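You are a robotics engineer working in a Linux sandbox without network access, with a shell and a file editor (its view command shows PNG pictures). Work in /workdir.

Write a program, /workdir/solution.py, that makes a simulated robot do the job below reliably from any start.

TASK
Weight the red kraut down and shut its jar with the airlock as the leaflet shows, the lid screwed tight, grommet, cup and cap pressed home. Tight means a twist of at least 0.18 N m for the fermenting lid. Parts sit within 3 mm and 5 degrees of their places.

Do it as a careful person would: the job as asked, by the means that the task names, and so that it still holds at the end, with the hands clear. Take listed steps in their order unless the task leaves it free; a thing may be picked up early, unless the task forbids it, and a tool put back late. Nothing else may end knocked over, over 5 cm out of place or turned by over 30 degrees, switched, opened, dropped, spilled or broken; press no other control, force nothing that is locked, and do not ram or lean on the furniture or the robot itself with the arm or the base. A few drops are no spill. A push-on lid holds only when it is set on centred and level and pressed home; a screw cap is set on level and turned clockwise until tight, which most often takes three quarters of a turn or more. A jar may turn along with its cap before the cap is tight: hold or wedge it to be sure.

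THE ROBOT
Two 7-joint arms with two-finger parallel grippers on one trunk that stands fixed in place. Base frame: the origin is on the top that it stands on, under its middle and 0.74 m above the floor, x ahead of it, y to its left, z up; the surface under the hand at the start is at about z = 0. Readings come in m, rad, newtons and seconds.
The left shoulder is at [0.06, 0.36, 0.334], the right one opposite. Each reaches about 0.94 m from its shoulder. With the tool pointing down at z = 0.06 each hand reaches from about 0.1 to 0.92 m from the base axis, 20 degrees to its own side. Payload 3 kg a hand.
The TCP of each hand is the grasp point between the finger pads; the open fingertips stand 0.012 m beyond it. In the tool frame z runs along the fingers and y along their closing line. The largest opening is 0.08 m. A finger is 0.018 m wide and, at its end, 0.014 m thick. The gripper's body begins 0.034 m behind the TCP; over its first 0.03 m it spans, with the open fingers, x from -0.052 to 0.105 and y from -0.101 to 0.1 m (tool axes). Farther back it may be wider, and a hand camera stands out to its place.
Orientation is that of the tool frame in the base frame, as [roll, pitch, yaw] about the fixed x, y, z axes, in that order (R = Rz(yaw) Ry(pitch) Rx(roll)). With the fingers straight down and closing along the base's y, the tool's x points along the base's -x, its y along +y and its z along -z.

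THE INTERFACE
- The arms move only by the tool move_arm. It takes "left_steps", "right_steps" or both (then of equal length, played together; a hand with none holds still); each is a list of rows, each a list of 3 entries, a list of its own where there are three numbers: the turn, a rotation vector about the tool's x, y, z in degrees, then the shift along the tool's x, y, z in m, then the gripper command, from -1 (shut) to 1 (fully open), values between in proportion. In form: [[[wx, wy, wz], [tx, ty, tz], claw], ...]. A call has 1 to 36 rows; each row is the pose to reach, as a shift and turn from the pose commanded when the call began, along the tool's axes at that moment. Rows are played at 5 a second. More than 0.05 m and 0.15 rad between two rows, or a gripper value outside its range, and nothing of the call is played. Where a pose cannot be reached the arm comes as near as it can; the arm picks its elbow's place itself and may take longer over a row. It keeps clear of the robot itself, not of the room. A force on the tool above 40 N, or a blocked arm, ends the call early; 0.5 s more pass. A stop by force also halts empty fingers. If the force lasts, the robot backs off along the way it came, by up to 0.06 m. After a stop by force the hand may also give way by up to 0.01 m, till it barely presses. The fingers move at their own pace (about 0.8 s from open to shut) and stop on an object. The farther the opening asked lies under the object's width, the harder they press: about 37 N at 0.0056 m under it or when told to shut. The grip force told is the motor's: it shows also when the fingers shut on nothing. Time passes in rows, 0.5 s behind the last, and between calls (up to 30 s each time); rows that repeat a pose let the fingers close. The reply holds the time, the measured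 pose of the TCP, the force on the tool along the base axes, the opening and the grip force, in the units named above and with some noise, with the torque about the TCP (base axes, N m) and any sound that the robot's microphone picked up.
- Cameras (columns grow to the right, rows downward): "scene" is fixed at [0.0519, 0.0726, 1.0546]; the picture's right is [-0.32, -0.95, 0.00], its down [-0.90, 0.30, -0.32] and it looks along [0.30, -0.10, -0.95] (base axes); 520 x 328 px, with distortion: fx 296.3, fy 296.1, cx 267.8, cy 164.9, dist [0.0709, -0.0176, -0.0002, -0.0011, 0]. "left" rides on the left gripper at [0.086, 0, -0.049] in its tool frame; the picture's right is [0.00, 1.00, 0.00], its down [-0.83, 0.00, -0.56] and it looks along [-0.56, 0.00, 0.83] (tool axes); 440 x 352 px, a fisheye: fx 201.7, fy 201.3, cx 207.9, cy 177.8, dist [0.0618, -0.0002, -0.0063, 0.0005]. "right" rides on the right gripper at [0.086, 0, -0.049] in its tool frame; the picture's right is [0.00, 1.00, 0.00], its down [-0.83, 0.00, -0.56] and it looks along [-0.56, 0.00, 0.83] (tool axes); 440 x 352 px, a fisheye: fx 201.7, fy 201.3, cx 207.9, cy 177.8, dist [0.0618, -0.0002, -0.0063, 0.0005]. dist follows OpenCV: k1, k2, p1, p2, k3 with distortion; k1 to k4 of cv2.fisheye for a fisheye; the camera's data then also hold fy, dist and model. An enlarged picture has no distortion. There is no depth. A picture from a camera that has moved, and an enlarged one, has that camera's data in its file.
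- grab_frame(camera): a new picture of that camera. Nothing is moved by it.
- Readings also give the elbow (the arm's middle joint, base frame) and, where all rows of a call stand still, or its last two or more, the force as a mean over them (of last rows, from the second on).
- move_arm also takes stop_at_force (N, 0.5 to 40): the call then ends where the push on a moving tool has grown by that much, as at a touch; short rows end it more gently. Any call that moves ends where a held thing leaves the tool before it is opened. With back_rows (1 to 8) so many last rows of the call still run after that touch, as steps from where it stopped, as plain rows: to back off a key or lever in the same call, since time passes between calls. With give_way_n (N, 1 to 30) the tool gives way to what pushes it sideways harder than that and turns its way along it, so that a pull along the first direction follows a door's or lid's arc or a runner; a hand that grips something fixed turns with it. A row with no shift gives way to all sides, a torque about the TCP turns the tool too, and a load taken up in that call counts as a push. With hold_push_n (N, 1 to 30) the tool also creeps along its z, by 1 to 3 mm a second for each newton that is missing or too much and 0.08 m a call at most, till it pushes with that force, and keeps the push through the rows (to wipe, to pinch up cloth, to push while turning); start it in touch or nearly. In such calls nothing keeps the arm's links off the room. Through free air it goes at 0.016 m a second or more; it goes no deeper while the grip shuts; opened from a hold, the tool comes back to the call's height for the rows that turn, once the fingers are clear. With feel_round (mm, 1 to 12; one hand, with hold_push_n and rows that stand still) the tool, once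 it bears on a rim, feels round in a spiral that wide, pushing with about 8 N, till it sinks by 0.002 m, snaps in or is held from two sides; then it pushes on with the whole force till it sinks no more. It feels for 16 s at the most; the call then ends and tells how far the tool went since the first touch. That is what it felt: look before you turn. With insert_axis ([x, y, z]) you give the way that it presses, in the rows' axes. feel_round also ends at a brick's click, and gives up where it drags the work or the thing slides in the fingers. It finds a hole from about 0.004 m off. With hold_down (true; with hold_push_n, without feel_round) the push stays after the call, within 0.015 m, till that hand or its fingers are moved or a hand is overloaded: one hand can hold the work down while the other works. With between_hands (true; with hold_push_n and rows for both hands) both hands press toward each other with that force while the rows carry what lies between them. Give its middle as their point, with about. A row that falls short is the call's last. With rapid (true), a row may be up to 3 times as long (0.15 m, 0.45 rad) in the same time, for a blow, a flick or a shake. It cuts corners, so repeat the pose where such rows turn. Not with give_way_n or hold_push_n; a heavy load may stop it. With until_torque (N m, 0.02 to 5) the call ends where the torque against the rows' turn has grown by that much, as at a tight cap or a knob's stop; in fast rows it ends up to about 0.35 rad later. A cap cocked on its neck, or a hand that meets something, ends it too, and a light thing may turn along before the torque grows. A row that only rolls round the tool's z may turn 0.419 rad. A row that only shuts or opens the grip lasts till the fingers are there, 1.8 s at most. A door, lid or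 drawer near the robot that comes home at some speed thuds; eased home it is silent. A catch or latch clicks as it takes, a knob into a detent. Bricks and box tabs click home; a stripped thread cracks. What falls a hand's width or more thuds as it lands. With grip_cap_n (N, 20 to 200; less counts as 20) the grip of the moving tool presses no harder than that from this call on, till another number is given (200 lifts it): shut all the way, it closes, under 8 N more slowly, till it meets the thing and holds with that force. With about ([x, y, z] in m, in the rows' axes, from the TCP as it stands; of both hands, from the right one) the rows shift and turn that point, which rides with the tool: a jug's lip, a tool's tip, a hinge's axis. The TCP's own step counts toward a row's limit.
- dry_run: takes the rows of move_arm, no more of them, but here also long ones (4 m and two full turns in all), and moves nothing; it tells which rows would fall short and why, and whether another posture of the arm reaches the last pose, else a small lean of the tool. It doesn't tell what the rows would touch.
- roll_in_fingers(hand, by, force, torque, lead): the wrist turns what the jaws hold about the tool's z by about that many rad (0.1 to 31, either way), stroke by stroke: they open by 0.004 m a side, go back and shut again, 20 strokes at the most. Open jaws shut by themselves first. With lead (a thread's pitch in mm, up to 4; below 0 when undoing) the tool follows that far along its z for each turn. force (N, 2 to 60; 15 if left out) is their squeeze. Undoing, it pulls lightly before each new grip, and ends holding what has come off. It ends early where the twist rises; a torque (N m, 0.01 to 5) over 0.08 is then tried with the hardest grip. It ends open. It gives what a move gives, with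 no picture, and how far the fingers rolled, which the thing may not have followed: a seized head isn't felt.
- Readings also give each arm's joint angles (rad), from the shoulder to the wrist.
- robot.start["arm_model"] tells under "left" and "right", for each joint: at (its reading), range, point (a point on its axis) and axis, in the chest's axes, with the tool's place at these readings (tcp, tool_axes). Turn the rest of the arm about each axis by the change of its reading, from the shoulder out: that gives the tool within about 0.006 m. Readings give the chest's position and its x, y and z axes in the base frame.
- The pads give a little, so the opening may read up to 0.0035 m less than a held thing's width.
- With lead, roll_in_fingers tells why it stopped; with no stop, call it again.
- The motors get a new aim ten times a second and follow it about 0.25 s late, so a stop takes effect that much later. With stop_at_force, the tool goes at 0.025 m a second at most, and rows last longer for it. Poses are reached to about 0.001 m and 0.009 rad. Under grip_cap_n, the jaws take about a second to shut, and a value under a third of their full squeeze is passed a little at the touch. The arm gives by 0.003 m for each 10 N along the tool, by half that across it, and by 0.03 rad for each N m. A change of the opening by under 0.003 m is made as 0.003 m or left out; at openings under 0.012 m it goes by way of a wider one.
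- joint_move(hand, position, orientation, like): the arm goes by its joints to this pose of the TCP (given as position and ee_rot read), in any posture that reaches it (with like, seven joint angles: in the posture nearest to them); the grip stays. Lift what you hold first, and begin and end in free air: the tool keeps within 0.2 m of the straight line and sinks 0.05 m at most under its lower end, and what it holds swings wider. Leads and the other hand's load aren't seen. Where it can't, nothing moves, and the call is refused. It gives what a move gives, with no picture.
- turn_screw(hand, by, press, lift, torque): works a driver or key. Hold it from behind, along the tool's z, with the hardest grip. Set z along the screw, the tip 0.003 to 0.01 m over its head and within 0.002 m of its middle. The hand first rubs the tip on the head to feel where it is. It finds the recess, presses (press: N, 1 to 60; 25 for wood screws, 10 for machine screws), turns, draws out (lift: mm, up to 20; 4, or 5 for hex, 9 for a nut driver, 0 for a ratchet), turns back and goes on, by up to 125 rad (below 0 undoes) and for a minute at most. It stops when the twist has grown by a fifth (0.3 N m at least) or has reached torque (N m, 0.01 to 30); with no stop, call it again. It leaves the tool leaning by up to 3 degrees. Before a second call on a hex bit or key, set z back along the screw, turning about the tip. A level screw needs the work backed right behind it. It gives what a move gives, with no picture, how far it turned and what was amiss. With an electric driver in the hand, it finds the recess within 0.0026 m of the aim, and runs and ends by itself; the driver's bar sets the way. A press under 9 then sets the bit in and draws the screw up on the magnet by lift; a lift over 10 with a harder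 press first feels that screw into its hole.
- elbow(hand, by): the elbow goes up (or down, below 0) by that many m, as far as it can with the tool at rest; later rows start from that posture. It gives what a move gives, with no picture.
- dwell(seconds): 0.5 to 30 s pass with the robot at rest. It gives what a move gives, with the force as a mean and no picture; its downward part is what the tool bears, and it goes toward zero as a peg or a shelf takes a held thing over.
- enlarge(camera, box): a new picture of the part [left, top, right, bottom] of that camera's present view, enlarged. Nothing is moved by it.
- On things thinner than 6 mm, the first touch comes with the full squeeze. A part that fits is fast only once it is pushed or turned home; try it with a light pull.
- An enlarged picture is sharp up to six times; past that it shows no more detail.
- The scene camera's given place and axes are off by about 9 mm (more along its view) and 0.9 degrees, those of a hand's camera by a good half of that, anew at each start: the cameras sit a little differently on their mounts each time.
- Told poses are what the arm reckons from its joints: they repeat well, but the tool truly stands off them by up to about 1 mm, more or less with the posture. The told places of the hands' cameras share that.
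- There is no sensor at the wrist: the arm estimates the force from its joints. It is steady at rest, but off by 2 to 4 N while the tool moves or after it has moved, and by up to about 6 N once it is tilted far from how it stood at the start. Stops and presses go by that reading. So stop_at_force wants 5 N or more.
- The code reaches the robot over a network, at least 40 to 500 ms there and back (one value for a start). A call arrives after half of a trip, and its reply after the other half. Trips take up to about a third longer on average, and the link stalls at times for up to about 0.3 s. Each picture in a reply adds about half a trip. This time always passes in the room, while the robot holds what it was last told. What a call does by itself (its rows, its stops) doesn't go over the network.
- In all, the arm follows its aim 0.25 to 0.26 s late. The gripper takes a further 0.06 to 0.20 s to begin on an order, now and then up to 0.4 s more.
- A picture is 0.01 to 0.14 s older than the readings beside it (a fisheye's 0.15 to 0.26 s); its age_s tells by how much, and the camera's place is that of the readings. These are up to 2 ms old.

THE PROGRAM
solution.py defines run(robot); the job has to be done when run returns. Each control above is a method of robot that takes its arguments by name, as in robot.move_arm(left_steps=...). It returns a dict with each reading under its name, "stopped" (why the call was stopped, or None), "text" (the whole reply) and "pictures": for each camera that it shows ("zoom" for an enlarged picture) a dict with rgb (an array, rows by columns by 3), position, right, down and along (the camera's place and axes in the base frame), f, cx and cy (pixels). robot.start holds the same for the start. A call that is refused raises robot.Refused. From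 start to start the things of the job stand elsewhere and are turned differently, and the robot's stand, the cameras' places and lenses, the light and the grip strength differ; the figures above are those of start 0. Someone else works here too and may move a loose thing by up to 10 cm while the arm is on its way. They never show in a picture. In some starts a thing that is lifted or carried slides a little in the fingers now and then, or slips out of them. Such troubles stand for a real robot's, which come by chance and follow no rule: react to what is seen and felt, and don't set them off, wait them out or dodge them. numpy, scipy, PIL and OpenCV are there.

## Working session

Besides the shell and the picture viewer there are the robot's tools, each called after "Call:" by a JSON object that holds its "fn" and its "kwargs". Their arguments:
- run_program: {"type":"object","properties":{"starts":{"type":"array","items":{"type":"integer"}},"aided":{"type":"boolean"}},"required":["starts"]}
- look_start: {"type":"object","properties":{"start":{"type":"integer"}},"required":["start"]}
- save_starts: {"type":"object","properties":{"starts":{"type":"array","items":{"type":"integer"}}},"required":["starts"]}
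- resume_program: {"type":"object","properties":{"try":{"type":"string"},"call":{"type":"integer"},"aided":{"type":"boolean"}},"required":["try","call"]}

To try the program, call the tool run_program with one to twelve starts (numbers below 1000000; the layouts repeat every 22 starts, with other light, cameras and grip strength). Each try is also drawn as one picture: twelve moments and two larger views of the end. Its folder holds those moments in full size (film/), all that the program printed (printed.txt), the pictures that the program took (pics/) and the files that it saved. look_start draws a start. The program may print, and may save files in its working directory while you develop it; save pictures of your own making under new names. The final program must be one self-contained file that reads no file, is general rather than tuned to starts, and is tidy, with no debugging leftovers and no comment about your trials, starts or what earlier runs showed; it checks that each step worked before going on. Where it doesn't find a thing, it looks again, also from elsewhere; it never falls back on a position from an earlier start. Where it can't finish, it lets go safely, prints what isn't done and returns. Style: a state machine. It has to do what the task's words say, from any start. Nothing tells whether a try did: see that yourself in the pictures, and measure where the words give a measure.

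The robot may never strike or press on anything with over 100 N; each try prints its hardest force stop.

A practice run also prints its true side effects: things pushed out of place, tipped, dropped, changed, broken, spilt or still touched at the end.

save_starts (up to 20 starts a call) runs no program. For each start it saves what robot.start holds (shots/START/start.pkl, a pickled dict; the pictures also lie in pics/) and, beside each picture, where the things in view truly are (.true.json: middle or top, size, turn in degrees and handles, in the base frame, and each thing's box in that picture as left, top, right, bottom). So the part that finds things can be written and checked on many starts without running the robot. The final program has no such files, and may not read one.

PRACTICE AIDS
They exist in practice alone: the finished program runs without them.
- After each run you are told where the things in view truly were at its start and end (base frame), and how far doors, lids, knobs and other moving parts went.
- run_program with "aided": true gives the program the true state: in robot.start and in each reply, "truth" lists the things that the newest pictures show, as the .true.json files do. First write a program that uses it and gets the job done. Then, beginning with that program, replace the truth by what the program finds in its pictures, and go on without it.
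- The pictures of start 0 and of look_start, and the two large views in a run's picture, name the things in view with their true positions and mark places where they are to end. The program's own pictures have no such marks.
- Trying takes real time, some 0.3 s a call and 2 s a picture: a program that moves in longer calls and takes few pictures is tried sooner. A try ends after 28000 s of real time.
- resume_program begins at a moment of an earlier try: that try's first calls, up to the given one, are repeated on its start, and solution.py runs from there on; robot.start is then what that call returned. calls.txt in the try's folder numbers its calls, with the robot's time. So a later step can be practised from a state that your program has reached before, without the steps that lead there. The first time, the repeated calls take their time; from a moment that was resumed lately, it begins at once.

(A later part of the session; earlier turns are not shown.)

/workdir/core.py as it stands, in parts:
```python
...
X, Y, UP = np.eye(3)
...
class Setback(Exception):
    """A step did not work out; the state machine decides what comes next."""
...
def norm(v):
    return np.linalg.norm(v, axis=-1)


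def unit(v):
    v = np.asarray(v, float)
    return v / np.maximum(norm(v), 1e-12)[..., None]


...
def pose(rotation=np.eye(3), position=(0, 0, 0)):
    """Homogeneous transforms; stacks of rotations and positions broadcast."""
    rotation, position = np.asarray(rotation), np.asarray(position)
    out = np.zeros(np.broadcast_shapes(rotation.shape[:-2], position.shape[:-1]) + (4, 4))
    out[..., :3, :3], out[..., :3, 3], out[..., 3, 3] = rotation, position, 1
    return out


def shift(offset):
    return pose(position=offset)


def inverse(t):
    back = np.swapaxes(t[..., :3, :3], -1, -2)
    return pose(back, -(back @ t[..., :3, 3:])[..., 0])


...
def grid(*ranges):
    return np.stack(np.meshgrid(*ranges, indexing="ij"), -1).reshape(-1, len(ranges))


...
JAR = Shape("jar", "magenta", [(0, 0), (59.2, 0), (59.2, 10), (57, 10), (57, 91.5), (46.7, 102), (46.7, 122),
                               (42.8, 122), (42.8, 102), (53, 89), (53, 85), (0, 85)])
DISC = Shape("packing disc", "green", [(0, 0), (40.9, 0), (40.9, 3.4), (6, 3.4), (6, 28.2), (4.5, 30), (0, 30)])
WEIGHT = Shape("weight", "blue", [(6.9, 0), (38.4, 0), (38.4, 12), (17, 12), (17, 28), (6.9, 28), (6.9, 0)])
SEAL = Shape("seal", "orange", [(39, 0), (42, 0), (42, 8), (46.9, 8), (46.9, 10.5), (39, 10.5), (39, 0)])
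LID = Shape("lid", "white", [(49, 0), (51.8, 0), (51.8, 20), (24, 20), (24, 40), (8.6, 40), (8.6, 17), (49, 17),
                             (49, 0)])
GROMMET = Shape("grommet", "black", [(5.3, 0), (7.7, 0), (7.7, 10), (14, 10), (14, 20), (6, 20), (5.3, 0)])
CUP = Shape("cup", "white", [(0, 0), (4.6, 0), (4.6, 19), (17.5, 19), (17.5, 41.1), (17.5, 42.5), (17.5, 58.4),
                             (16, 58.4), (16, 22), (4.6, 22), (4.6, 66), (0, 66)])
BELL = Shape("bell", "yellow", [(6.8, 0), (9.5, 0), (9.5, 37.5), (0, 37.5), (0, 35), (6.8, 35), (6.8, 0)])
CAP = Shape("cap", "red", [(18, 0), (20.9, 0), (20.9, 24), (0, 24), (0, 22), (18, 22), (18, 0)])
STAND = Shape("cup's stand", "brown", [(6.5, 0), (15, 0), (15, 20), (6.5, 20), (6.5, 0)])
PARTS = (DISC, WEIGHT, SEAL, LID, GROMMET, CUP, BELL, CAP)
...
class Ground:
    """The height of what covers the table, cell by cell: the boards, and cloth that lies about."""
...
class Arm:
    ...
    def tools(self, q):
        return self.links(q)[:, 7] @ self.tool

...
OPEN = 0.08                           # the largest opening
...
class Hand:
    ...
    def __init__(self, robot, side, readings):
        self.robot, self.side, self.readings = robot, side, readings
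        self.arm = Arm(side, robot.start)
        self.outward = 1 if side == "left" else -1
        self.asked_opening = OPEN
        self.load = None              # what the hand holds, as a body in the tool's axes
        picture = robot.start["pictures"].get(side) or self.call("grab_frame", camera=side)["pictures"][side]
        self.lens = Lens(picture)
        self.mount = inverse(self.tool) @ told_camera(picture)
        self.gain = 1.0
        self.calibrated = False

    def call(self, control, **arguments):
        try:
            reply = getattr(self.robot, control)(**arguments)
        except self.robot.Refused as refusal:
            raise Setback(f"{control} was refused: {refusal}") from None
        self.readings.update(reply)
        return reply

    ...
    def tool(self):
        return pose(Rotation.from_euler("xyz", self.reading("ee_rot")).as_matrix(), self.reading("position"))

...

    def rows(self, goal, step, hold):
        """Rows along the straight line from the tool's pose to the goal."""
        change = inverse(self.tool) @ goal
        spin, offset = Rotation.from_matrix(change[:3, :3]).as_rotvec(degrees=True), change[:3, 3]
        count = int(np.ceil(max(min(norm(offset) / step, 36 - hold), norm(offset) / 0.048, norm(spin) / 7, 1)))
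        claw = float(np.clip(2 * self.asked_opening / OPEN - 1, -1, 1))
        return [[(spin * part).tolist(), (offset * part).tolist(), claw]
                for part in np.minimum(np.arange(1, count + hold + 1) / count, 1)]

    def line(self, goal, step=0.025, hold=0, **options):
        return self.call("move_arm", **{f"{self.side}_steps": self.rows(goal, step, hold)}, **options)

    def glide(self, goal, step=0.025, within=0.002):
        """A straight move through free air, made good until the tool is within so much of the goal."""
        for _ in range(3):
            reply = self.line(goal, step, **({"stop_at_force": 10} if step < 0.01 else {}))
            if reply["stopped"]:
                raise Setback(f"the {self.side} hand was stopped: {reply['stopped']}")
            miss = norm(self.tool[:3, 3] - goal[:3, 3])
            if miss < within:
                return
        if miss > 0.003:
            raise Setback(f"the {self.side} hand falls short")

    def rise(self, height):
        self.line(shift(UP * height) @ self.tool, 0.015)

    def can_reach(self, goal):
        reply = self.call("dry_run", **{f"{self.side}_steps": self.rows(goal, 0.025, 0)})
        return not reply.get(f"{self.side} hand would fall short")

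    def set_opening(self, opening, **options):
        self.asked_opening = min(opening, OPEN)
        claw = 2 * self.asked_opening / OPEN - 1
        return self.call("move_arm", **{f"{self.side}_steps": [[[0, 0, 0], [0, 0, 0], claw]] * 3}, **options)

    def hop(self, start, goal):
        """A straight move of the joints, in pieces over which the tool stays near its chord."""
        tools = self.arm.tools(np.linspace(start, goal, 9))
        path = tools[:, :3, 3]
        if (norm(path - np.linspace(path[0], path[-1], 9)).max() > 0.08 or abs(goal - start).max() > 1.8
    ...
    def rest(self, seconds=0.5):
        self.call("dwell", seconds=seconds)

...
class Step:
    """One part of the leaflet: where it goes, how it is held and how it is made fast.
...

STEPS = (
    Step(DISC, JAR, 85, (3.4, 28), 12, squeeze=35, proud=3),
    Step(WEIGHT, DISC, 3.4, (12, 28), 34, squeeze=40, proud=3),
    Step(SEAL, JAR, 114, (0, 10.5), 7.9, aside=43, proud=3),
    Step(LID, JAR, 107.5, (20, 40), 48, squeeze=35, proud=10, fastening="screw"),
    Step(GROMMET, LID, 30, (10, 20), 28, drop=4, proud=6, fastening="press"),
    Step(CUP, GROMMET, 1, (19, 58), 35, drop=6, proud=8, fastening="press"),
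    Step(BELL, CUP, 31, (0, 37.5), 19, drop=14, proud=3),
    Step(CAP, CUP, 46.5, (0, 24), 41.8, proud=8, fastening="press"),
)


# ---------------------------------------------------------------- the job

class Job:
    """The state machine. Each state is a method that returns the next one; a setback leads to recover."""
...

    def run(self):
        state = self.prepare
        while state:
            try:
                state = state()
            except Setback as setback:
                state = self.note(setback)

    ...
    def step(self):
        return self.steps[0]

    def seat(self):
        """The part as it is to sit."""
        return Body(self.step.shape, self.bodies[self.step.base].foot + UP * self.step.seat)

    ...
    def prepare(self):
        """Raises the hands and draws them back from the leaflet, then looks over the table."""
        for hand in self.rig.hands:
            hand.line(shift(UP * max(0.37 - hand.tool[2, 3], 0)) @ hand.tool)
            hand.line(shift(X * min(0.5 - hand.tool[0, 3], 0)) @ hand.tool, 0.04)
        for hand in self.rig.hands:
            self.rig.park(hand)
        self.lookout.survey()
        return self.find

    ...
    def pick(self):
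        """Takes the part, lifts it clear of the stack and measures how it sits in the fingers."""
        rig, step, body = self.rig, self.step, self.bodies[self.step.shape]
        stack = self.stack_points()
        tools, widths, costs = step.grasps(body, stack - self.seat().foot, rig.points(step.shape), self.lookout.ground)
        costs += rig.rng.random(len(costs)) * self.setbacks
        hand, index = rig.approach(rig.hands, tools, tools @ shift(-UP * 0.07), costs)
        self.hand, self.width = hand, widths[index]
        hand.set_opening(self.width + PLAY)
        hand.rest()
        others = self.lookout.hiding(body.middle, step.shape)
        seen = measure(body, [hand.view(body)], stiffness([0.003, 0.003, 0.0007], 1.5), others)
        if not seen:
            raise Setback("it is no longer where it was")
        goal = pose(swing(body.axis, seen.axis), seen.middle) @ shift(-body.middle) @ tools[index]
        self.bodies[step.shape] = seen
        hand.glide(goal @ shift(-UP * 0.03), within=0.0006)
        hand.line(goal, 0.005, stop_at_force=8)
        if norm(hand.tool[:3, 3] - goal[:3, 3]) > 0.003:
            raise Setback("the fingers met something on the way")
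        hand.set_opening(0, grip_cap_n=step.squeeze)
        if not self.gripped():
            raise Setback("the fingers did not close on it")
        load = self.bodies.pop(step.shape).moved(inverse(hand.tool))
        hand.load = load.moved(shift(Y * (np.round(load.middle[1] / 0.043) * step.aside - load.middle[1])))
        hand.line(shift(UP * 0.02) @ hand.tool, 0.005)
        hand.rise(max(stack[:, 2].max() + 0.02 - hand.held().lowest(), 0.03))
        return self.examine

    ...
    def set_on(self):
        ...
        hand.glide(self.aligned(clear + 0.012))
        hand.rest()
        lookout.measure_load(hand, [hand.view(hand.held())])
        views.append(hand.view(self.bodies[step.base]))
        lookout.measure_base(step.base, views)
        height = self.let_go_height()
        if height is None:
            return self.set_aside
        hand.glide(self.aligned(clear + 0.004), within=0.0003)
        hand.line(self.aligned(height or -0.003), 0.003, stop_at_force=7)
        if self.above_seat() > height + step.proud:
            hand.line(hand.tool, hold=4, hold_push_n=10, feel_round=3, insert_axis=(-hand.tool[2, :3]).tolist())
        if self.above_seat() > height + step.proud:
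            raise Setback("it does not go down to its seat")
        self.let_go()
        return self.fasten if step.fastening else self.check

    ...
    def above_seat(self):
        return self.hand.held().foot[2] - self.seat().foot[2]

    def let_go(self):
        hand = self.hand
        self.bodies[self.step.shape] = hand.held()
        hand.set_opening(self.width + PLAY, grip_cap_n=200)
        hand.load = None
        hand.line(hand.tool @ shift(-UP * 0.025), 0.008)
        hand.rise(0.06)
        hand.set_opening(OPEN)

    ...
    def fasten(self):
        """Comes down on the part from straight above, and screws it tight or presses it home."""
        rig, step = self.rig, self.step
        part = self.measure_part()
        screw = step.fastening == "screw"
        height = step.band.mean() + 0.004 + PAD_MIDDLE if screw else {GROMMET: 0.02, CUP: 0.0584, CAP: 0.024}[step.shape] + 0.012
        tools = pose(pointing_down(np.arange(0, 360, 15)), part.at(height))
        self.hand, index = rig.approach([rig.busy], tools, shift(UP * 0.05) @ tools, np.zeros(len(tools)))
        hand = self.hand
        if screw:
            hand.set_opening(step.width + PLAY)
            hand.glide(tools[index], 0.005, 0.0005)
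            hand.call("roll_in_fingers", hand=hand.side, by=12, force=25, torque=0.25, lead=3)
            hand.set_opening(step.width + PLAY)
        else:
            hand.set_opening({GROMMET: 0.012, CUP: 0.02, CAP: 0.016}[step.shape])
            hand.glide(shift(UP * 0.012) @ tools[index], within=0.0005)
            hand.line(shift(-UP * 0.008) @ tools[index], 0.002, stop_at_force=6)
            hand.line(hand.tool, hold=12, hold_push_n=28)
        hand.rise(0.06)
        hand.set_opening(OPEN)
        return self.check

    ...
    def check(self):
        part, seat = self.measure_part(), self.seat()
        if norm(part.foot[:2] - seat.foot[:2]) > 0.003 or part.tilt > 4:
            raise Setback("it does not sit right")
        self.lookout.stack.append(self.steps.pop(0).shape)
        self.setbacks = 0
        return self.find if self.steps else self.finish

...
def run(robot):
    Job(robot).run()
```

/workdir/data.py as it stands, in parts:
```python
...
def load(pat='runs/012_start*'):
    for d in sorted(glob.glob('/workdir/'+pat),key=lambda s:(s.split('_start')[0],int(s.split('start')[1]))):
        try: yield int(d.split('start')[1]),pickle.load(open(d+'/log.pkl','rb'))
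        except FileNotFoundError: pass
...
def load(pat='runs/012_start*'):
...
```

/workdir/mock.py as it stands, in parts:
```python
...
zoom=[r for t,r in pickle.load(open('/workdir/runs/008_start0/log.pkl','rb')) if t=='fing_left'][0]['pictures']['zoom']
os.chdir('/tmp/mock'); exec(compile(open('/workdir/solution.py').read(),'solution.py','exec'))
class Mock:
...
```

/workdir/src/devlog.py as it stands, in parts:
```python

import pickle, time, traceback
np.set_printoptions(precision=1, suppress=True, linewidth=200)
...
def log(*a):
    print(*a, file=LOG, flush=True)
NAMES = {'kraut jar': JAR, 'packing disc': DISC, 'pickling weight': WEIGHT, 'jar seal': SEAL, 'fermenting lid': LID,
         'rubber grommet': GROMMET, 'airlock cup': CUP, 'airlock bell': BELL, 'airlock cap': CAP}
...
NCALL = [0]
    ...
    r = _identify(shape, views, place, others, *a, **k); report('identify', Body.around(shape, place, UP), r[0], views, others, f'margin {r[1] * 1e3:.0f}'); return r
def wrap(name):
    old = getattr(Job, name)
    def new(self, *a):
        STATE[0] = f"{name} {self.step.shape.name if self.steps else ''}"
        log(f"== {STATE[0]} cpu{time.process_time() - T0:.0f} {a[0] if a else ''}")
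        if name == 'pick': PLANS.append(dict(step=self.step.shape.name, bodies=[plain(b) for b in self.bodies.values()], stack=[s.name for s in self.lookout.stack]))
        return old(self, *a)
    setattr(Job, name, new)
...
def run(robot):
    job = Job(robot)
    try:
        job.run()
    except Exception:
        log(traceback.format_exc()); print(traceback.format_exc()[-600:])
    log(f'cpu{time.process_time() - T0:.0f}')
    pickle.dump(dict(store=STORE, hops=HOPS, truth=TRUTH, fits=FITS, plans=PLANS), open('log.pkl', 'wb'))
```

```bash
cd /workdir && python3 - <<'E'
import re
p='src/p4_hand.py'; s=open(p).read()
s=s.replace("""        self.asked_opening = OPEN
        self.load = None ""","""        self.aim, self.asked_opening = self.tool, OPEN       # the pose and the opening last commanded
        self.load = None """)
old=s[s.index("    def rows(self, goal"):s.index("    def can_reach")]
new='''    def rows(self, goal, step, hold):
        """Rows along the straight line from the commanded pose to the goal."""
        change = inverse(self.aim) @ goal
        spin, offset = Rotation.from_matrix(change[:3, :3]).as_rotvec(degrees=True), change[:3, 3]
        count = int(np.ceil(max(min(norm(offset) / step, 36 - hold), norm(offset) / 0.048, norm(spin) / 7, 1)))
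        claw = float(np.clip(2 * self.asked_opening / OPEN - 1, -1, 1))
        return [[(spin * part).tolist(), (offset * part).tolist(), claw]
                for part in np.minimum(np.arange(1, count + hold + 1) / count, 1)]

    def play(self, rows, goal, **options):
        """Plays rows that end at the goal, and notes where that leaves the commanded pose."""
        reply = self.call("move_arm", **{f"{self.side}_steps": rows}, **options)
        way, miss = unit(goal[:3, 3] - self.aim[:3, 3]), self.tool[:3, 3] - goal[:3, 3]
        if "on the row's line" in reply["text"]:
            self.aim = shift(way * (miss @ way)) @ goal
        elif reply["stopped"] or "hold_push_n" in options:
            self.aim = self.tool
        else:
            self.aim = goal
        return reply

    def line(self, goal, step=0.025, hold=0, **options):
        return self.play(self.rows(goal, step, hold), goal, **options)

    def glide(self, goal, step=0.025, within=None):
        """A straight move through free air; if need be it is made good until the tool is within so much."""
        aim = goal
        for _ in range(3):
            reply = self.line(aim, step, **({"stop_at_force": 10} if step < 0.01 else {}))
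            if reply["stopped"]:
                raise Setback(f"the {self.side} hand was stopped: {reply['stopped']}")
            if within:
                self.rest()
            miss = goal[:3, 3] - self.tool[:3, 3]
            if norm(miss) > 0.004:
                raise Setback(f"the {self.side} hand falls short")
            if not within or norm(miss[:2]) < within:
                return
            aim = shift(0.7 * miss) @ aim

    def rise(self, height):
        self.line(shift(UP * height) @ self.aim, 0.015)

'''
s=s.replace(old,new)
s=s.replace('''        return self.call("move_arm", **{f"{self.side}_steps": [[[0, 0, 0], [0, 0, 0], claw]] * 3}, **options)''','''        return self.play([[[0, 0, 0], [0, 0, 0], claw]] * 3, self.aim, **options)''')
s=s.replace('''        if reply["stopped"]:
            raise Setback(f"the {self.side} arm was stopped''','''        self.aim = self.tool if reply["stopped"] else tools[-1]
        if reply["stopped"]:
            raise Setback(f"the {self.side} arm was stopped''')
open(p,'w').write(s)

p='src/p1_things.py'; s=open(p).read()
s=s.replace("(53, 89), (53, 85), (0, 85)]","(53, 91), (53, 88.5), (0, 88.5)]")
open(p,'w').write(s)

p='src/p6_steps.py'; s=open(p).read()
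s=s[:s.index("STEPS = (")]+'''STEPS = (
    Step(DISC, JAR, 88.5, (3.4, 28), 12, squeeze=35, proud=12),
    Step(WEIGHT, DISC, 3.4, (12, 28), 34, squeeze=40, proud=12),
    Step(SEAL, JAR, 114, (0, 10.5), 7.9, aside=43, proud=12),
    Step(LID, JAR, 107.5, (20, 40), 48, squeeze=35, proud=20, fastening="screw"),
    Step(GROMMET, LID, 30, (10, 20), 28, drop=4, proud=12, fastening="press"),
    Step(CUP, GROMMET, 1, (19, 58), 35, drop=6, proud=18, fastening="press"),
    Step(BELL, CUP, 31, (0, 37.5), 19, drop=14, proud=12),
    Step(CAP, CUP, 46.5, (0, 24), 41.8, proud=18, fastening="press"),
)


'''
open(p,'w').write(s)

p='src/p7_job.py'; s=open(p).read()
s=s.replace("@ hand.tool)\n            hand.line(shift(X * min(0.5 - hand.tool[0, 3], 0)) @ hand.tool, 0.04)","@ hand.aim)\n            hand.line(shift(X * min(0.5 - hand.tool[0, 3], 0)) @ hand.aim, 0.04)")
s=s.replace("within=0.0006)","within=0.001)").replace("hand.line(shift(UP * 0.02) @ hand.tool, 0.005)","hand.line(shift(UP * 0.02) @ hand.aim, 0.005)")
s=s.replace("within=0.0003)","within=0.0005)")
s=s.replace('''        if self.above_seat() > height + step.proud:
            hand.line(hand.tool, hold=4, hold_push_n=10, feel_round=3, insert_axis=(-hand.tool[2, :3]).tolist())
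''','')
s=s.replace("hand.line(hand.tool @ shift(-UP * 0.025), 0.008)","hand.line(hand.aim @ shift(-UP * 0.025), 0.008)")
s=s.replace('''torque=0.25, lead=3)
''','''torque=0.25, lead=3)
            hand.aim = hand.tool
''')
s=s.replace("hand.line(hand.tool, hold=12, hold_push_n=28)","hand.line(hand.aim, hold=12, hold_push_n=28)")
s=s.replace('''        if norm(part.foot[:2] - seat.foot[:2]) > 0.003 or part.tilt > 4:
            raise Setback("it does not sit right")
''','''        print(part.shape.name, (part.foot - seat.foot) * 1e3, round(part.tilt, 1))
''')
open(p,'w').write(s)

p='src/devlog.py'; s=open(p).read()
s=s.replace("""        if name == 'pick': PLANS""","""        if name in ('find', 'pick', 'set_on', 'fasten', 'check'): save(self, name)
        if name == 'find': log('   truth', ' '.join(f"{NAMES[n].name}:{np.array(t['centre']) * 1e3}t{t.get('tilt')}y{t.get('yaw')}" for n, t in TRUTH.items() if NAMES.get(n) in self.lookout.stack))
        if name == 'pick': PLANS""")
s=s.replace("def wrap(name):","""import gzip, io
SHAPES = {s.name: s for s in (JAR, STAND, *PARTS)}
def save(job, name):
    class P(pickle.Pickler):
        def persistent_id(self, o):
            if o is job.rig.hands[0].robot: return 'robot'
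            if isinstance(o, Shape): return 'shape:' + o.name
            if isinstance(o, Step): return 'step:' + o.shape.name
            if job.lookout.ground and o is job.lookout.ground.cells: return 'cells'
    job.rig.readings.pop('pictures', None)
    with gzip.open(f'state_{NCALL[0]}.gz', 'wb', 3) as f: P(f).dump((job, name, NCALL[0], TRUTH))
def restore(robot, path):
    class U(pickle.Unpickler):
        def find_class(self, module, name):
            return globals()[name] if name in globals() and not module.startswith(('numpy', 'scipy')) else super().find_class(module, name)
        def persistent_load(self, i):
            if i == 'robot': return robot
            if i == 'cells': return grid(np.arange(230), np.arange(500)) * Ground.CELL + Ground.CORNER
            return SHAPES[i[6:]] if i.startswith('shape:') else next(s for s in STEPS if s.shape.name == i[5:])
    job, name, NCALL[0], truth = U(gzip.open(path)).load(); TRUTH.update(truth)
    return job, name
def wrap(name):""")
s=s.replace("""    job = Job(robot)
    try:
        job.run()
""","""    try:
        if robot.start['clock'] > 1:
            path = next(p for p in RESUME if abs(restore(robot, p)[0].rig.readings['clock'] - robot.start['clock']) < 3)
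            job, name = restore(robot, path); job.run(getattr(job, name))
        else:
            job = Job(robot); job.run(job.prepare)
""")
s=s.replace("import pickle, time, traceback","import pickle, time, traceback, sys, types, glob\nRESUME = []")
open(p,'w').write(s)
p='src/p7_job.py'; s=open(p).read()
s=s.replace("""    def run(self):
        state = self.prepare
""","""    def run(self, state):
""").replace("    Job(robot).run()","    job = Job(robot)\n    job.run(job.prepare)")
open(p,'w').write(s)
E
cat > build.py <<'E'
import sys,glob
# build.py [dev tail files...] [state files (*.gz)...] : solution.py = src/p*.py (+ tails)
src=''.join(open(f).read().strip('\n')+'\n\n\n' for f in sorted(glob.glob('/workdir/src/p[0-9]*.py'))).rstrip('\n')+'\n'
open('/workdir/core.py','w').write(src)
for f in sys.argv[1:]:
    if not f.endswith('.gz'): src+='\n\n'+open('/workdir/src/'+f+'.py').read()
src=src.replace('RESUME = []','RESUME = '+repr(['/workdir/'+f for f in sys.argv[1:] if f.endswith('.gz')]))
compile(src,'solution.py','exec'); open('/workdir/solution.py','w').write(src); print(src.count('\n'),'lines')
E
python3 - <<'E'
p='/workdir/src/devlog.py'; s=open(p).read()
s=s.replace("""def save(job, name):
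    class P(pickle.Pickler):
""","""def blank(name):
    return globals()[name].__new__(globals()[name])
def save(job, name):
    class P(pickle.Pickler):
        def reducer_override(self, o):
            if type(o).__name__ in ('Job', 'Rig', 'Hand', 'Arm', 'Lookout', 'Body', 'Lens', 'Leaflet', 'Ground', 'View'): return blank, (type(o).__name__,), o.__dict__
            return NotImplemented
""")
s=s.replace("""            if o is job.rig.hands[0].robot: return 'robot'
""","""            if o is job.rig.hands[0].robot: return 'robot'
            if o is blank: return 'blank'
""")
s=s.replace("""        def find_class(self, module, name):
            return globals()[name] if name in globals() and not module.startswith(('numpy', 'scipy')) else super().find_class(module, name)
""","").replace("""            if i == 'robot': return robot
""","""            if i == 'robot': return robot
            if i == 'blank': return blank
""")
open(p,'w').write(s)
E
python3 build.py devlog
```

```text
1750 lines
```

Call:
{"fn": "run_program", "kwargs": {"starts": [1,18], "aided": true}}

```text
start 1: the program ran to its end; ended at 954 s after 569 calls; force stops 0; side effects: kraut grommet is still touched; picture: runs/016_start1/film.png
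truly, at the start (base frame, m): kraut jar middle [0.272, -0.041, 0.061], turned 98.0 degrees; packing disc middle [0.177, 0.197, 0.025], turned 3.0 degrees; pickling weight middle [0.278, 0.356, 0.021], turned 136.0 degrees; jar seal middle [0.376, 0.135, 0.015], turned 152.0 degrees; airlock bell middle [0.283, -0.312, 0.029], turned 122.0 degrees; fermenting lid middle [0.235, -0.216, 0.03], turned -89.0 degrees; rubber grommet middle [0.328, -0.31, 0.02], turned -25.0 degrees; airlock cup middle [0.434, -0.257, 0.028], turned -57.0 degrees; airlock cap middle [0.427, -0.324, 0.023], turned 166.0 degrees; kraut jar leaflet middle [0.582, 0.037, 0.133], turned -87.0 degrees; kraut jar parts board middle [0.311, -0.245, 0.015], turned -89.0 degrees; blue t-shirt middle [0.285, -0.566, 0.028], its own corners (two of the hem, then the upper outer ends) [[0.222, -0.548, 0.002], [0.251, -0.635, 0.002], [0.281, -0.662, 0.001], [0.241, -0.484, 0.001]], the middle of its top edge [0.385, -0.587, 0.002], 20% lying open
truly, at the end (base frame, m): kraut jar middle [0.272, -0.041, 0.061], turned 98.0 degrees; packing disc middle [0.271, -0.041, 0.103], turned -30.0 degrees; pickling weight middle [0.271, -0.041, 0.106], turned 165.0 degrees; jar seal middle [0.272, -0.041, 0.124], turned -129.0 degrees; airlock bell middle [0.283, -0.312, 0.029], turned 122.0 degrees; fermenting lid middle [0.272, -0.041, 0.133], turned -111.0 degrees; rubber grommet middle [0.328, -0.31, 0.02], turned 7.0 degrees; airlock cup middle [0.431, -0.26, 0.028], turned -139.0 degrees; airlock cap middle [0.427, -0.324, 0.023], turned 166.0 degrees; kraut jar parts board middle [0.311, -0.245, 0.015], turned -89.0 degrees; blue t-shirt middle [0.285, -0.566, 0.028], its own corners (two of the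 hem, then the upper outer ends) [[0.222, -0.548, 0.002], [0.251, -0.635, 0.002], [0.281, -0.662, 0.001], [0.241, -0.484, 0.001]], the middle of its top edge [0.385, -0.587, 0.002], 20% lying open; kraut jar leaflet middle [0.582, 0.037, 0.133], turned -87.0 degrees
packing disc [-0.2 -0.2  1.2] 0.3
weight: it slipped out
weight [ 0.1 -0.2  0.1] 0.1
seal: it does not go down to its seat
seal [0.7 0.8 6.6] 0.1
lid: joint_move was refused: it found no way there; nothing moved
lid: joint_move was refused: it found no way there; nothing moved
lid: joint_move was refused: it found no way there; nothing moved
lid: joint_move was refused: it found no way there; nothing moved
lid: joint_move was refused: it found no way there; nothing moved
lid: joint_move was refused: it found no way there; nothing moved
lid [ 0.3 -0.8  6.7] 0.1
grommet: the fingers did not close on it
grommet: the fingers did not close on it
grommet: the fingers did not close on it
grommet: the fingers did not close on it
grommet: the fingers did not close on it
grommet: the fingers did not close on it
grommet: the fingers did not close on it
grommet: the fingers did not close on it
grommet: the fingers did not close on it
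grommet: the fingers did not close on it
Not done: grommet, cup, bell, cap

start 18: the program ran to its end; ended at 392 s after 314 calls; force stops 0; side effects: kraut lid is still touched; picture: runs/016_start18/film.png
truly, at the start (base frame, m): kraut jar middle [0.279, 0.009, 0.061], turned -114.0 degrees; packing disc middle [0.243, 0.167, 0.025], turned -153.0 degrees; pickling weight middle [0.334, 0.309, 0.024], turned -58.0 degrees; jar seal middle [0.38, 0.194, 0.015], turned -86.0 degrees; airlock bell middle [0.405, -0.231, 0.029], turned 176.0 degrees; fermenting lid middle [0.253, -0.194, 0.03], turned 156.0 degrees; rubber grommet middle [0.263, -0.298, 0.02], turned -169.0 degrees; airlock cup middle [0.38, -0.148, 0.028], turned -171.0 degrees; airlock cap middle [0.447, -0.299, 0.023], turned -49.0 degrees; kraut jar leaflet middle [0.579, 0.055, 0.133], turned -89.0 degrees; kraut jar parts board middle [0.298, 0.228, 0.005], turned -86.0 degrees
truly, at the end (base frame, m): kraut jar middle [0.279, 0.009, 0.061], turned -114.0 degrees; packing disc middle [0.278, 0.008, 0.103], turned -169.0 degrees; pickling weight middle [0.278, 0.008, 0.106], turned -40.0 degrees; jar seal middle [0.279, 0.009, 0.125], turned -23.0 degrees; airlock bell middle [0.405, -0.231, 0.029], turned 176.0 degrees; fermenting lid middle [0.346, 0.065, 0.42], turned 82.0 degrees; rubber grommet middle [0.263, -0.298, 0.02], turned -169.0 degrees; airlock cup middle [0.38, -0.149, 0.028], turned -98.0 degrees; airlock cap middle [0.447, -0.299, 0.023], turned -49.0 degrees; kraut jar leaflet middle [0.579, 0.055, 0.133], turned -89.0 degrees
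packing disc [-0.4 -0.   0.2] 0.1
weight: it slipped out
weight [-0.6  0.3 -0.6] 0.2
seal [0.2 0.7 5.7] 0.3
lid: the fingers did not close on it
lid: joint_move was refused: it found no way there; nothing moved
lid: joint_move was refused: it found no way there; nothing moved
lid: joint_move was refused: it found no way there; nothing moved
lid: joint_move was refused: it found no way there; nothing moved
lid: joint_move was refused: it found no way there; nothing moved
lid: joint_move was refused: it found no way there; nothing moved
lid: joint_move was refused: it found no way there; nothing moved
lid: joint_move was refused: it found no way there; nothing moved
lid: joint_move was refused: it found no way there; nothing moved
Not done: lid, grommet, cup, bell, cap
```

```bash
cd /workdir && cat > lg <<'E'
#!/bin/bash
# lg run from-pattern [n lines] [width]: compact log
f=runs/$1/log.txt
awk -v p="$2" 'f||$0~p{f=1;print}' $f | head -${3:-60} | sed -e 's/stopped in row \([0-9]*\) ([a-z]* hand): the force on the tool changed by as much as was asked.*/TOUCH r\1/' -e 's/ dq [0-9.]* q\[.*\]//' -e 's/position=\[[^]]*\] //' -e 's/\[-*0\. *-*0\. *-*0\. *\] //' -e 's/  */ /g' | cut -c1-${4:-200}
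E
chmod +x lg; ./lg 016_start1 "== pick weight" 140
```

```text
== pick weight cpu19 
 #94 t143 r join -> [282.2 362.4 104.7] F[ 0.2 -0.1 -1.8] Tz0.08 w79.9 g0 
 #96 t145 r move 1r [-0. 0. -0.] c80 -> [282.4 362.4 104.7] F[ 0.3 0. -1.4] Tz0.09 w79.9 g0 
 #97 t147 r move 3r [0 0 0] c41 -> [282.2 362.6 104.9] F[ 0.3 -0.4 -2.3] Tz0.02 w41.1 g0 
 F11 measure weight v[22] foot [278.9 353.4 8.3] tilt 11.1 moved [ 0.1 0.2 -0.2] 0.2deg q0.92 o0.77 err [0.9 0.1 1.1] tilt 11 
 #100 t150 r move 2r [ 0.2 -0.1 -0. ] [-0.1 -0.1 40.2] c41 -> [280.5 360.1 64. ] F[0.4 0.1 0.3] Tz0.10 w41.1 g0 
 #102 t153 r move 6r [-0. 0. 30.] c41 stop_at_force=8 -> [279.2 357.8 34.5] F[-0.2 -1.1 0.8] Tz0.06 w41.1 g0 
 #103 t155 r move 3r [0 0 0] c0 grip_cap_n=40 -> [279.3 358. 34.8] F[-0.4 -1.2 1. ] Tz0.07 w33.7 g37 
 #104 t156 r move 4r [ 0.9 1.3 -19.9] c0 -> [279.3 358.7 54. ] F[-1.1 0.3 -1.8] Tz0.10 w0.0 g22 stopped in row 4 (right hand): the held thing left the tool; the commanded pose is now the measured one
 #105 t159 r move 9r [ 5.5 8.1 -121.5] c0 -> [279.3 358.4 175.9] F[ 0.4 -0.1 -1.7] Tz0.11 w0.0 g22 
== examine weight cpu23 
== note weight cpu23 it slipped out
== recover weight cpu23 
 #106 t160 l move 3r [0 0 0] c80 -> [359.8 420. 419.8] F[-0.9 0.3 -0.7] Tz-0.09 w79.6 g0 
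 #107 t162 r move 3r [0 0 0] c41 grip_cap_n=200 -> [279.4 358.6 176.1] F[-0.4 -0.3 -1.5] Tz0.10 w41.1 g0 
 #108 t164 r move 5r [ 2.7 4. -59.8] c41 -> [279.1 358.4 200.1] F[ 0.6 -0.1 -2.1] Tz0.20 w41.1 g0 right hand out of reach, approached as far as the arm can: row 3 (row 3: the arm would meet the other 
 #109 t166 r move 3r [0 0 0] c80 -> [279.2 358.4 199.9] F[ 0.6 -0.1 -2.2] Tz0.20 w79.9 g0 
== find weight cpu23 
 truth jar:[272. -41. 61.]t0y98.0 packing disc:[272. -41. 103.]t0y-30.0
 #110 t169 r join -> [353.3 305.2 100. ] F[0.5 0.2 0.2] Tz0.07 w79.9 g0 
 #111 t171 r join -> [302.8 343.2 168.6] F[-1.7 1. -0.5] Tz0.12 w79.9 g0 
 F12 identify weight v[23] foot [278.1 354.2 7.4] tilt 10.1 moved [ 2.8 -1.7 -3.6] 10.1deg q0.90 o0.90 err [ 1. -0.3 0.2] tilt 11 margin 213
 #114 t175 r join -> [377.9 298.9 127.2] F[-1.1 -0.3 -1.5] Tz0.09 w79.9 g0 
 #115 t179 r join -> [276.2 357.2 105.5] F[ 0.5 -0.7 0. ] Tz0.06 w79.9 g0 
 F13 identify weight v[24, 23] foot [277.8 354. 7.9] tilt 10.9 moved [-0.2 -2.6 0.7] 10.9deg q0.90 o0.84 err [ 0.8 -0.3 0.7] tilt 11 margin 660
== pick weight cpu25 
 #119 t187 r join -> [286.4 367.2 103.4] F[-0.3 -1.2 -0.8] Tz-0.02 w79.9 g0 
 #121 t189 r move 1r [-0. 0. -0.] c80 -> [286.5 367.2 103.3] F[-0.2 -1.1 -0.9] Tz-0.02 w79.9 g0 
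 #122 t190 r move 3r [0 0 0] c41 -> [286.5 367.2 103.2] F[-0.2 -1.1 -0.8] Tz-0.01 w41.1 g0 
 F14 measure weight v[26] foot [277.8 354.5 7.9] tilt 10.8 moved [0. 0.4 0. ] 0.0deg q0.92 o0.78 err [0.8 0.1 0.7] tilt 11 
 #125 t194 r move 2r [ 0. -0. -0.] [-0.2 -0.3 39.9] c41 -> [281.8 362.7 63.7] F[-0.6 0.2 -1. ] Tz0.08 w41.1 g0 
 #127 t197 r move 7r [ 0. 0. 30.] c41 stop_at_force=8 -> [278.4 359. 34.3] F[-0.3 -0.7 -0.6] Tz0.10 w41.1 g0 
 #128 t199 r move 3r [0 0 0] c0 grip_cap_n=40 -> [278.3 359.1 34.5] F[-0.2 0.2 -0.6] Tz0.07 w32.6 g37 
 #129 t200 r move 5r [ -0.9 3.2 -19.7] c0 -> [278. 359.5 54.3] F[-0.5 0.6 -3. ] Tz0.11 w32.6 g37 
 #130 t203 r move 9r [ -5.3 19.7 -119.7] c0 -> [278. 359.2 162.9] F[ 0.4 0.8 -2.9] Tz0.08 w32.6 g37 right hand out of reach, approached as far as the arm can: row 9 (row 9: the arm would meet the othe
== examine weight cpu28 
 F15 measure weight v[27] foot [277.4 354.5 136.1] tilt 10.8 moved [-0.1 -0. -0.1] 0.1deg q0.91 o0.80 err [0.4 0.1 0.9] tilt 11 
== set_on weight cpu28 
 #133 t208 r join -> [210.9 218.1 247.4] F[ 0.3 0.7 -2.7] Tz0.11 w32.6 g36 
 #134 t210 r join -> [208.2 -40.6 199.3] F[ 0.1 0.7 -2.7] Tz0.17 w32.6 g37 
 #136 t212 r move 1r [-0. -0. 0.] c0 -> [208.2 -40.7 198.8] F[ 0.2 0.8 -2.4] Tz0.18 w32.6 g38 
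 F16 measure packing disc v[29] foot [272.1 -41.2 89.6] tilt 0.1 moved [-0.1 -0.3 -0. ] 0.2deg q0.92 o0.97 err [ 0.1 -0.2 1.6] tilt 0 
 #140 t216 r move 4r [-0. -0. -0.1] [69.6 0.4 28.6] c0 -> [273.7 -41.8 160.7] F[-0.6 0.6 -1.8] Tz0.07 w32.6 g37 
 F17 measure weight v[30] foot [272.7 -41.8 134. ] tilt 0.1 moved [ 0.1 -0. 0.1] 0.1deg q0.91 o0.84 err [0.7 0.2 1. ] tilt 0 
 F18 measure packing disc v[29, 31] foot [272.1 -41.1 89.5] tilt 0.4 moved [-0. 0.1 -0.2] 0.1deg q0.94 o0.96 err [ 0. -0.2 1.5] tilt 0 
 #144 t219 r move 1r [ 0.1 -0. -0. ] [ 1. -0.1 8. ] c0 -> [273.1 -41.2 153.2] F[-0.7 -0.6 -2.4] Tz0.05 w32.6 g37 
 #146 t224 r move 12r [ 5. 0.1 35.6] c0 stop_at_force=7 -> [272.9 -41.5 119.6] F[-0.4 -0.7 0.9] Tz0.08 w32.6 g36 TOUCH r12
 above seat -0.5 off [ 0.3 -0.5] tilt 0.1 lean 8
 #147 t225 r move 3r [0 0 0] c41 grip_cap_n=200 -> [272.9 -41.5 119.6] F[-0.2 -0.5 0.6] Tz0.06 w40.8 g0 
 #148 t227 r move 4r [ 0. 0. -25.] c41 -> [276.3 -41.1 144.8] F[-1.1 -0.1 -2.1] Tz0.09 w40.8 g0 
 #149 t229 r move 4r [ -8.3 -0.1 -59.4] c41 -> [276.4 -41.4 204.5] F[-0.3 1.3 -1.7] Tz0.08 w40.8 g0 
 #150 t231 r move 3r [0 0 0] c80 -> [276.3 -41.2 204.6] F[-0.2 1.5 -1.7] Tz0.08 w79.6 g0 
== check weight cpu29 
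 #151 t233 r join -> [272.3 -20.4 193.8] F[0.1 0. 0.1] Tz0.02 w79.6 g0 
 #152 t236 r join -> [280. -5.8 182. ] F[ 0.2 -0.7 0.1] Tz0.04 w79.6 g0 
 #155 t240 r join -> [294.5 -46.3 187.4] F[-1. 1.5 -1.1] Tz0.08 w79.6 g0 
 F19 measure weight v[32, 33] foot [272.1 -41.3 93.2] tilt 0.1 moved [-0.2 0.3 0.6] 0.1deg q0.89 o0.97 err [0.1 0.7 1.2] tilt 0 
== find seal cpu29 
 truth jar:[272. -41. 61.]t0y98.0 packing disc:[272. -41. 103.]t0y-30.0 weight:[272. -42. 106.]t0y165.0
 #158 t244 r join -> [394.1 119.6 160.2] F[-1.9 -0.2 -1.1] Tz0.07 w79.6 g0 
 F20 identify seal v[34] foot [376.6 135.4 11.6] tilt 2.6 moved [-0.4 -2.6 -8.2] 2.6deg q0.81 o0.70 err [0.8 0.4 1.8] tilt 0 margin 233
 #161 t251 r join -> [376.5 137.6 100.2] F[ 0.9 -0.8 -0.2] Tz0.11 w79.6 g0 
 F21 identify seal v[35, 34] foot [376.7 135.2 10.8] tilt 0.0 moved [-0.1 -0.2 -0.8] 0.0deg q0.88 o0.81 err [0.7 0.2 1. ] tilt 0 margin 803
== pick seal cpu33 
 #165 t266 r join -> [376.7 92. 88.3] F[-0.4 0.3 -0.1] Tz0.09 w79.6 g0 
 #167 t268 r move 1r [ 0. 0. -0.] c80 -> [376.6 92.2 88.3] F[-0.7 0.4 0.1] Tz0.08 w79.6 g0 
 #168 t270 r move 3r [0 0 0] c15 -> [376.6 92.1 88.2] F[-0.4 0.4 -0.2] Tz0.08 w15.0 g0 
 F22 measure seal v[37] foot [377. 135.1 10.8] tilt 0.1 moved [ 0.2 -0.1 0. ] 0.1deg q0.93 o0.89 err [1. 0.1 1.1] tilt 0 
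 #171 t273 r move 2r [-0. -0.1 0. ] [-0.2 -0.1 40. ] c15 -> [376.8 92.2 47.8] F[ 0. -1.2 0.4] Tz-0.01 w15.0 g0 
 #173 t276 r move 6r [ 0. 0. 30.] c15 stop_at_force=8 -> [377.3 92.2 18.1] F[-0.4 -0.3 -0.1] Tz0.13 w15.0 g0 
 #174 t278 r move 3r [0 0 0] c0 grip_cap_n=20 -> [377.2 92.4 18.6] F[-0.4 -0.4 1.2] Tz0.16 w7.5 g29 
 #175 t279 r move 4r [ -0. 0. -20.] c0 -> [377.2 92.6 38.5] F[-1.2 -0.9 -1. ] Tz-0.05 w7.5 g28 
 #176 t282 r move 8r [ -0.2 0. -111.5] c0 -> [376.9 91.7 150.1] F[ 0.3 -1. -1.7] Tz0.06 w7.5 g28 
== examine seal cpu44 
 F23 measure seal v[38] foot [377.6 134.6 141.3] tilt 0.5 moved [ 0.8 -0.1 -0.7] 0.4deg q0.76 o0.88 err [1.6 0.6 0.5] tilt 1 
== set_on seal cpu44 
 #179 t286 r join -> [322.2 71.6 174. ] F[ 0.9 0.7 -1.3] Tz0.11 w7.5 g29 
 #180 t289 r join -> [277.2 36.3 180.2] F[ 1.4 1. -0.1] Tz0.17 w7.5 g28 
 #182 t290 r move 1r [-0. 0. -0.] c0 -> [277.3 36.2 180. ] F[ 0.8 0.7 -0.1] Tz0.17 w7.5 g28 
 F24 measure jar v[40] foot [272.3 -40.5 1. ] tilt 0.0 moved [0.1 0.4 1. ] 0.0deg q0.77 o0.07 err [0.3 0.5 1. ] tilt 0 
 #186 t294 r move 3r [ 0. 0. -0.1] [64.5 -0.7 38.2] c0 -> [310. -20.1 141.8] F[-0.5 0.6 0.2] Tz0.11 w7.5 g28 
 F25 measure seal v[41] foot [272.7 -40.8 133.7] tilt 0.4 moved [ 0.4 -0. -0.2] 0.5deg q0.85 o0.86 err [-0.3 0.2 1. ] tilt 1 
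 F26 measure jar v[40, 42] foot [272.3 -40.4 1.1] tilt 0.2 moved [-0. 0.1 1.1] 0.2deg q0.63 o0.03 err [0.5 0.5 1.1] tilt 0 
 #190 t298 r move 1r [-0.4 -0.2 -0. ] [-0.4 0.2 8.1] c0 -> [309.6 -19.5 134.6] F[ 0.7 -0.3 3. ] Tz0.08 w7.5 g28 
 #192 t301 r move 6r [ 0. -0. 0.1] [ 0. -0.3 15. ] c0 stop_at_force=7 -> [309.5 -19.6 134.7] F[ 0.4 -0.1 0.8] Tz0.15 w7.5 g28 TOUCH r3
 above seat 12.7 off [ 0.1 -0.2] tilt 0.1 lean 1
== note seal cpu44 it does not go down to its seat
== recover seal cpu44 
 #193 t302 l move 3r [0 0 0] c80 -> [359.8 420. 419.8] F[-0.4 0. -1.1] Tz-0.05 w79.6 g0 
 #194 t304 r move 5r [ -0. 1.1 -60. ] c0 -> [309.2 -19.5 194.9] F[ 0.7 0.3 -2.1] Tz0.04 w7.5 g29 
== examine seal cpu44 
 F27 measure seal v[43] foot [272.3 -40.5 186.5] tilt 0.4 moved [ 0.2 -0. -0.2] 0.4deg q0.84 o0.88 err [0.3 0.4 0.7] tilt 0 
== set_on seal cpu45 
 #197 t308 r join -> [207.6 2.1 179.8] F[ 1.5 -0.1 -0.1] Tz0.14 w7.1 g28 
 #199 t309 r move 1r [-0. -0. 0.] c0 -> [207.8 2.1 179.8] F[ 1.8 -0.2 -0.3] Tz0.15 w7.1 g28 
 F28 measure jar v[45] foot [272.4 -40.7 1. ] tilt 0.0 moved [ 0.1 -0.3 1. ] 0.0deg q0.77 o0.07 err [0.5 0.3 1. ] tilt 0 
 #203 t314 r move 4r [-0. -0. 0.2] [65.2 -0.7 38. ] c0 -> [273.6 1.5 141.7] F[-0.5 -0.9 0. ] Tz0.04 w7.1 g28 
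 F29 measure seal v[46] foot [272.7 -41.2 133.6] tilt 0.5 moved [-0. -0.1 -0.4] 0.4deg q0.83 o0.85 err [-0.3 -0.2 0.8] tilt 1 
 F30 measure jar v[45, 47] foot [272.5 -40.1 1.4] tilt 0.2 moved [0.1 0.6 1.4] 0.2deg q0.70 o0.03 err [0.6 0.8 1.4] tilt 0 
 #207 t317 r move 1r [-0.4 -0. -0. ] [ 0.1 -0.9 7.9] c0 -> [273.2 2.9 134.6] F[1.1 0.5 0.2] Tz0.08 w7.1 g28 
 #209 t320 r move 6r [ 0. -0. 0.] [ 0. -0.5 15. ] c0 stop_at_force=7 -> [273.3 2.9 128.1] F[0.1 0. 1.2] Tz0.12 w7.1 g28 TOUCH r5
 above seat 6.0 off [0.2 0.3] tilt 0.1 lean 2
 #210 t322 r move 3r [0 0 0] c15 grip_cap_n=200 -> [273.3 2.9 128.1] F[0.5 0.2 0.5] Tz0.11 w15.3 g0 
 #211 t324 r move 4r [ -0. 0. -25.] c15 -> [272.8 3.9 153.4] F[-0.1 0.1 -2.8] Tz0.04 w15.3 g0 
 #212 t325 r move 4r [ -0. 2. -60.] c15 -> [273.1 3.2 213.3] F[ 0. -0.5 -2.6] Tz0.00 w15.3 g0 
 #213 t327 r move 3r [0 0 0] c80 -> [273.1 3.3 213. ] F[ 0.1 -0.6 -2.4] Tz0.00 w79.6 g0 
== check seal cpu45 
 #214 t330 r join -> [277.2 2.4 206.4] F[0.1 0.8 0.9] Tz0.06 w79.6 g0 
 #215 t332 r join -> [289.3 -8. 201. ] F[-0.4 0.7 -0.2] Tz0.05 w79.6 g0 
 #218 t337 r join -> [278.2 -20.2 204.4] F[ 1.2 0.7 -0.1] Tz0.04 w79.6 g0 
 #219 t340 r join -> [279. -41.7 208.5] F[ 0.2 0.7 -0.9] Tz0.01 w79.6 g0 
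 F31 measure seal v[48, 49] foot [273.2 -39.3 120.6] tilt 0.1 moved [0.5 0.5 0.6] 0.2deg q0.93 o0.87 err [0.2 0.7 0.8] tilt 0 
== find lid cpu46 
 truth jar:[272. -41. 61.]t0y98.0 packing disc:[272. -41. 103.]t0y-30.0 weight:[272. -42. 106.]t0y165.0 seal:[273. -40. 125.]t0y-29.0
 #222 t346 r join -> [ 299.5 -122.5 174.6] F[0.1 1.6 1.5] Tz0.12 w79.6 g0 
 #223 t348 r join -> [ 296. -197. 163.1] F[ 0.4 2.2 -0.7] Tz0.25 w79.6 g0 
 F32 identify lid v[50] foot [ 236.3 -216.1 12.1] tilt 0.5 moved [ 0.3 -0.1 7.1] 0.5deg q0.92 o0.91 err [1.3 0.1 2.1] tilt 0 margin 323
 #226 t354 r join -> [ 277.5 -202.7 103.9] F[-0.3 1.2 0.6] Tz0.18 w79.6 g0 
 F33 identify lid v[51, 50] foot [ 236.3 -215.7 11.1] tilt 0.1 moved [-0. 0.2 -1. ] 0.1deg q0.93 o0.93 err [1.3 0.3 1.1] tilt 0 margin 866
 F34 identify grommet v[50, 52] foot [ 327.9 -309.7 9.5] tilt 4.9 moved [-1.1 -0.7 -5.5] 4.9deg q0.88 o0.66 err [ 0.7 0.1 -0.6] tilt 0 margin 214
 F35 identify bell v[50, 52] foot [ 284.1 -312.8 9.8] tilt 1.2 moved [ 0.1 -0.8 3.6] 1.2deg q0.84 o0.56 err [ 0.8 -0.6 -0.4] tilt 0 margin 113
 F36 identify cup's stand v[50, 52] foot [ 374.8 -193.6 4.3] tilt 1.4 moved [ 6.8 1.4 -10.7] 1.4deg q0.60 o0.68 margin 11
== pick lid cpu52 
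 #230 t369 r join -> [ 393.5 -151.5 135.9] F[ 0.1 -2.8 -0.2] Tz0.17 w79.6 g0 
 #231 t372 r join -> [ 243.9 -222.6 118.5] F[ 0.7 0.4 -0.4] Tz0.01 w79.6 g0 
 #233 t373 r move 1r [ 0. -0. 0.] c80 -> [ 244. -222.5 118.3] F[ 0.4 0.3 -0.2] Tz0.01 w79.6 g0 
 #234 t375 r move 3r [0 0 0] c55 -> [ 244.1 -222.5 118.4] F[-0.4 0.2 -0.5] Tz-0.04 w54.7 g0 
 F37 measure lid v[53] foot [ 236.3 -216.1 11. ] tilt 0.1 moved [-0. -0.4 -0.1] 0.0deg q0.81 o0.89 err [ 1.3 -0.2 1. ] tilt 0 
 #237 t378 r move 2r [ 0. -0. -0.] [ 0.3 0.4 40. ] c55 -> [ 240.2 -219.4 78.5] F[0.3 0.9 0. ] Tz0.05 w54.7 g0 
 #239 t381 r move 6r [ 0. 0. 30.] c55 stop_at_force=8 -> [ 236. -216.9 48.9] F[-0.4 1.2 -0.1] Tz0.01 w54.7 g0 
 #240 t383 r move 3r [0 0 0] c0 grip_cap_n=35 -> [ 236.1 -216.8 49. ] F[-0.7 1.1 0.1] Tz0.01 w46.6 g36 
 #241 t385 r move 4r [ -2.8 -0. -19.8] c0 -> [ 236.3 -216.7 68.8] F[-0.7 -0.8 -1.5] Tz-0.02 w46.6 g37 
 #242 t388 r move 9r [ -16.9 -0.1 -119.2] c0 -> [ 235.9 -216.1 160.9] F[-0.8 0.4 -2. ] Tz0.12 w46.6 g37 right hand out of reach, approached as far as the arm can: row 8 (row 8: joint 5, 6 at its end (
== examine lid cpu59 
 F38 measure lid v[54] foot [ 235.6 -215.9 122.5] tilt 0.1 moved [-0.2 0. -0.3] 0.1deg q0.75 o0.89 err [0.6 0.1 0.5] tilt 0 
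== set_on lid cpu59 
 #245 t397 r join -> [ 314.6 -122.9 232.1] F[-0.9 -2. -0.2] Tz0.12 w46.6 g37 
 #246 right joint_move REFUSED joint_move was refused: it found no way there; nothing moved [0.22, -0.45, 0.32, 2.81, -2.27, -0.2, -0.29] [0.45, -0.47, 0.31, 2.82, -1.05, 0.36, -1.81]
 #247 right joint_move REFUSED joint_move was refused: it found no way there; nothing moved [0.22, -0.45, 0.32, 2.81, -2.27, -0.2, -0.29] [0.37, -0.48, 0.42, 2.81, -0.96, 0.38, -1.73]
 #248 right joint_move REFUSED joint_move was refused: it found no way there; nothing moved [0.22, -0.45, 0.32, 2.81, -2.27, -0.2, -0.29] [0.49, -0.46, 0.31, 2.81, -1.01, 0.36, -1.55]
```

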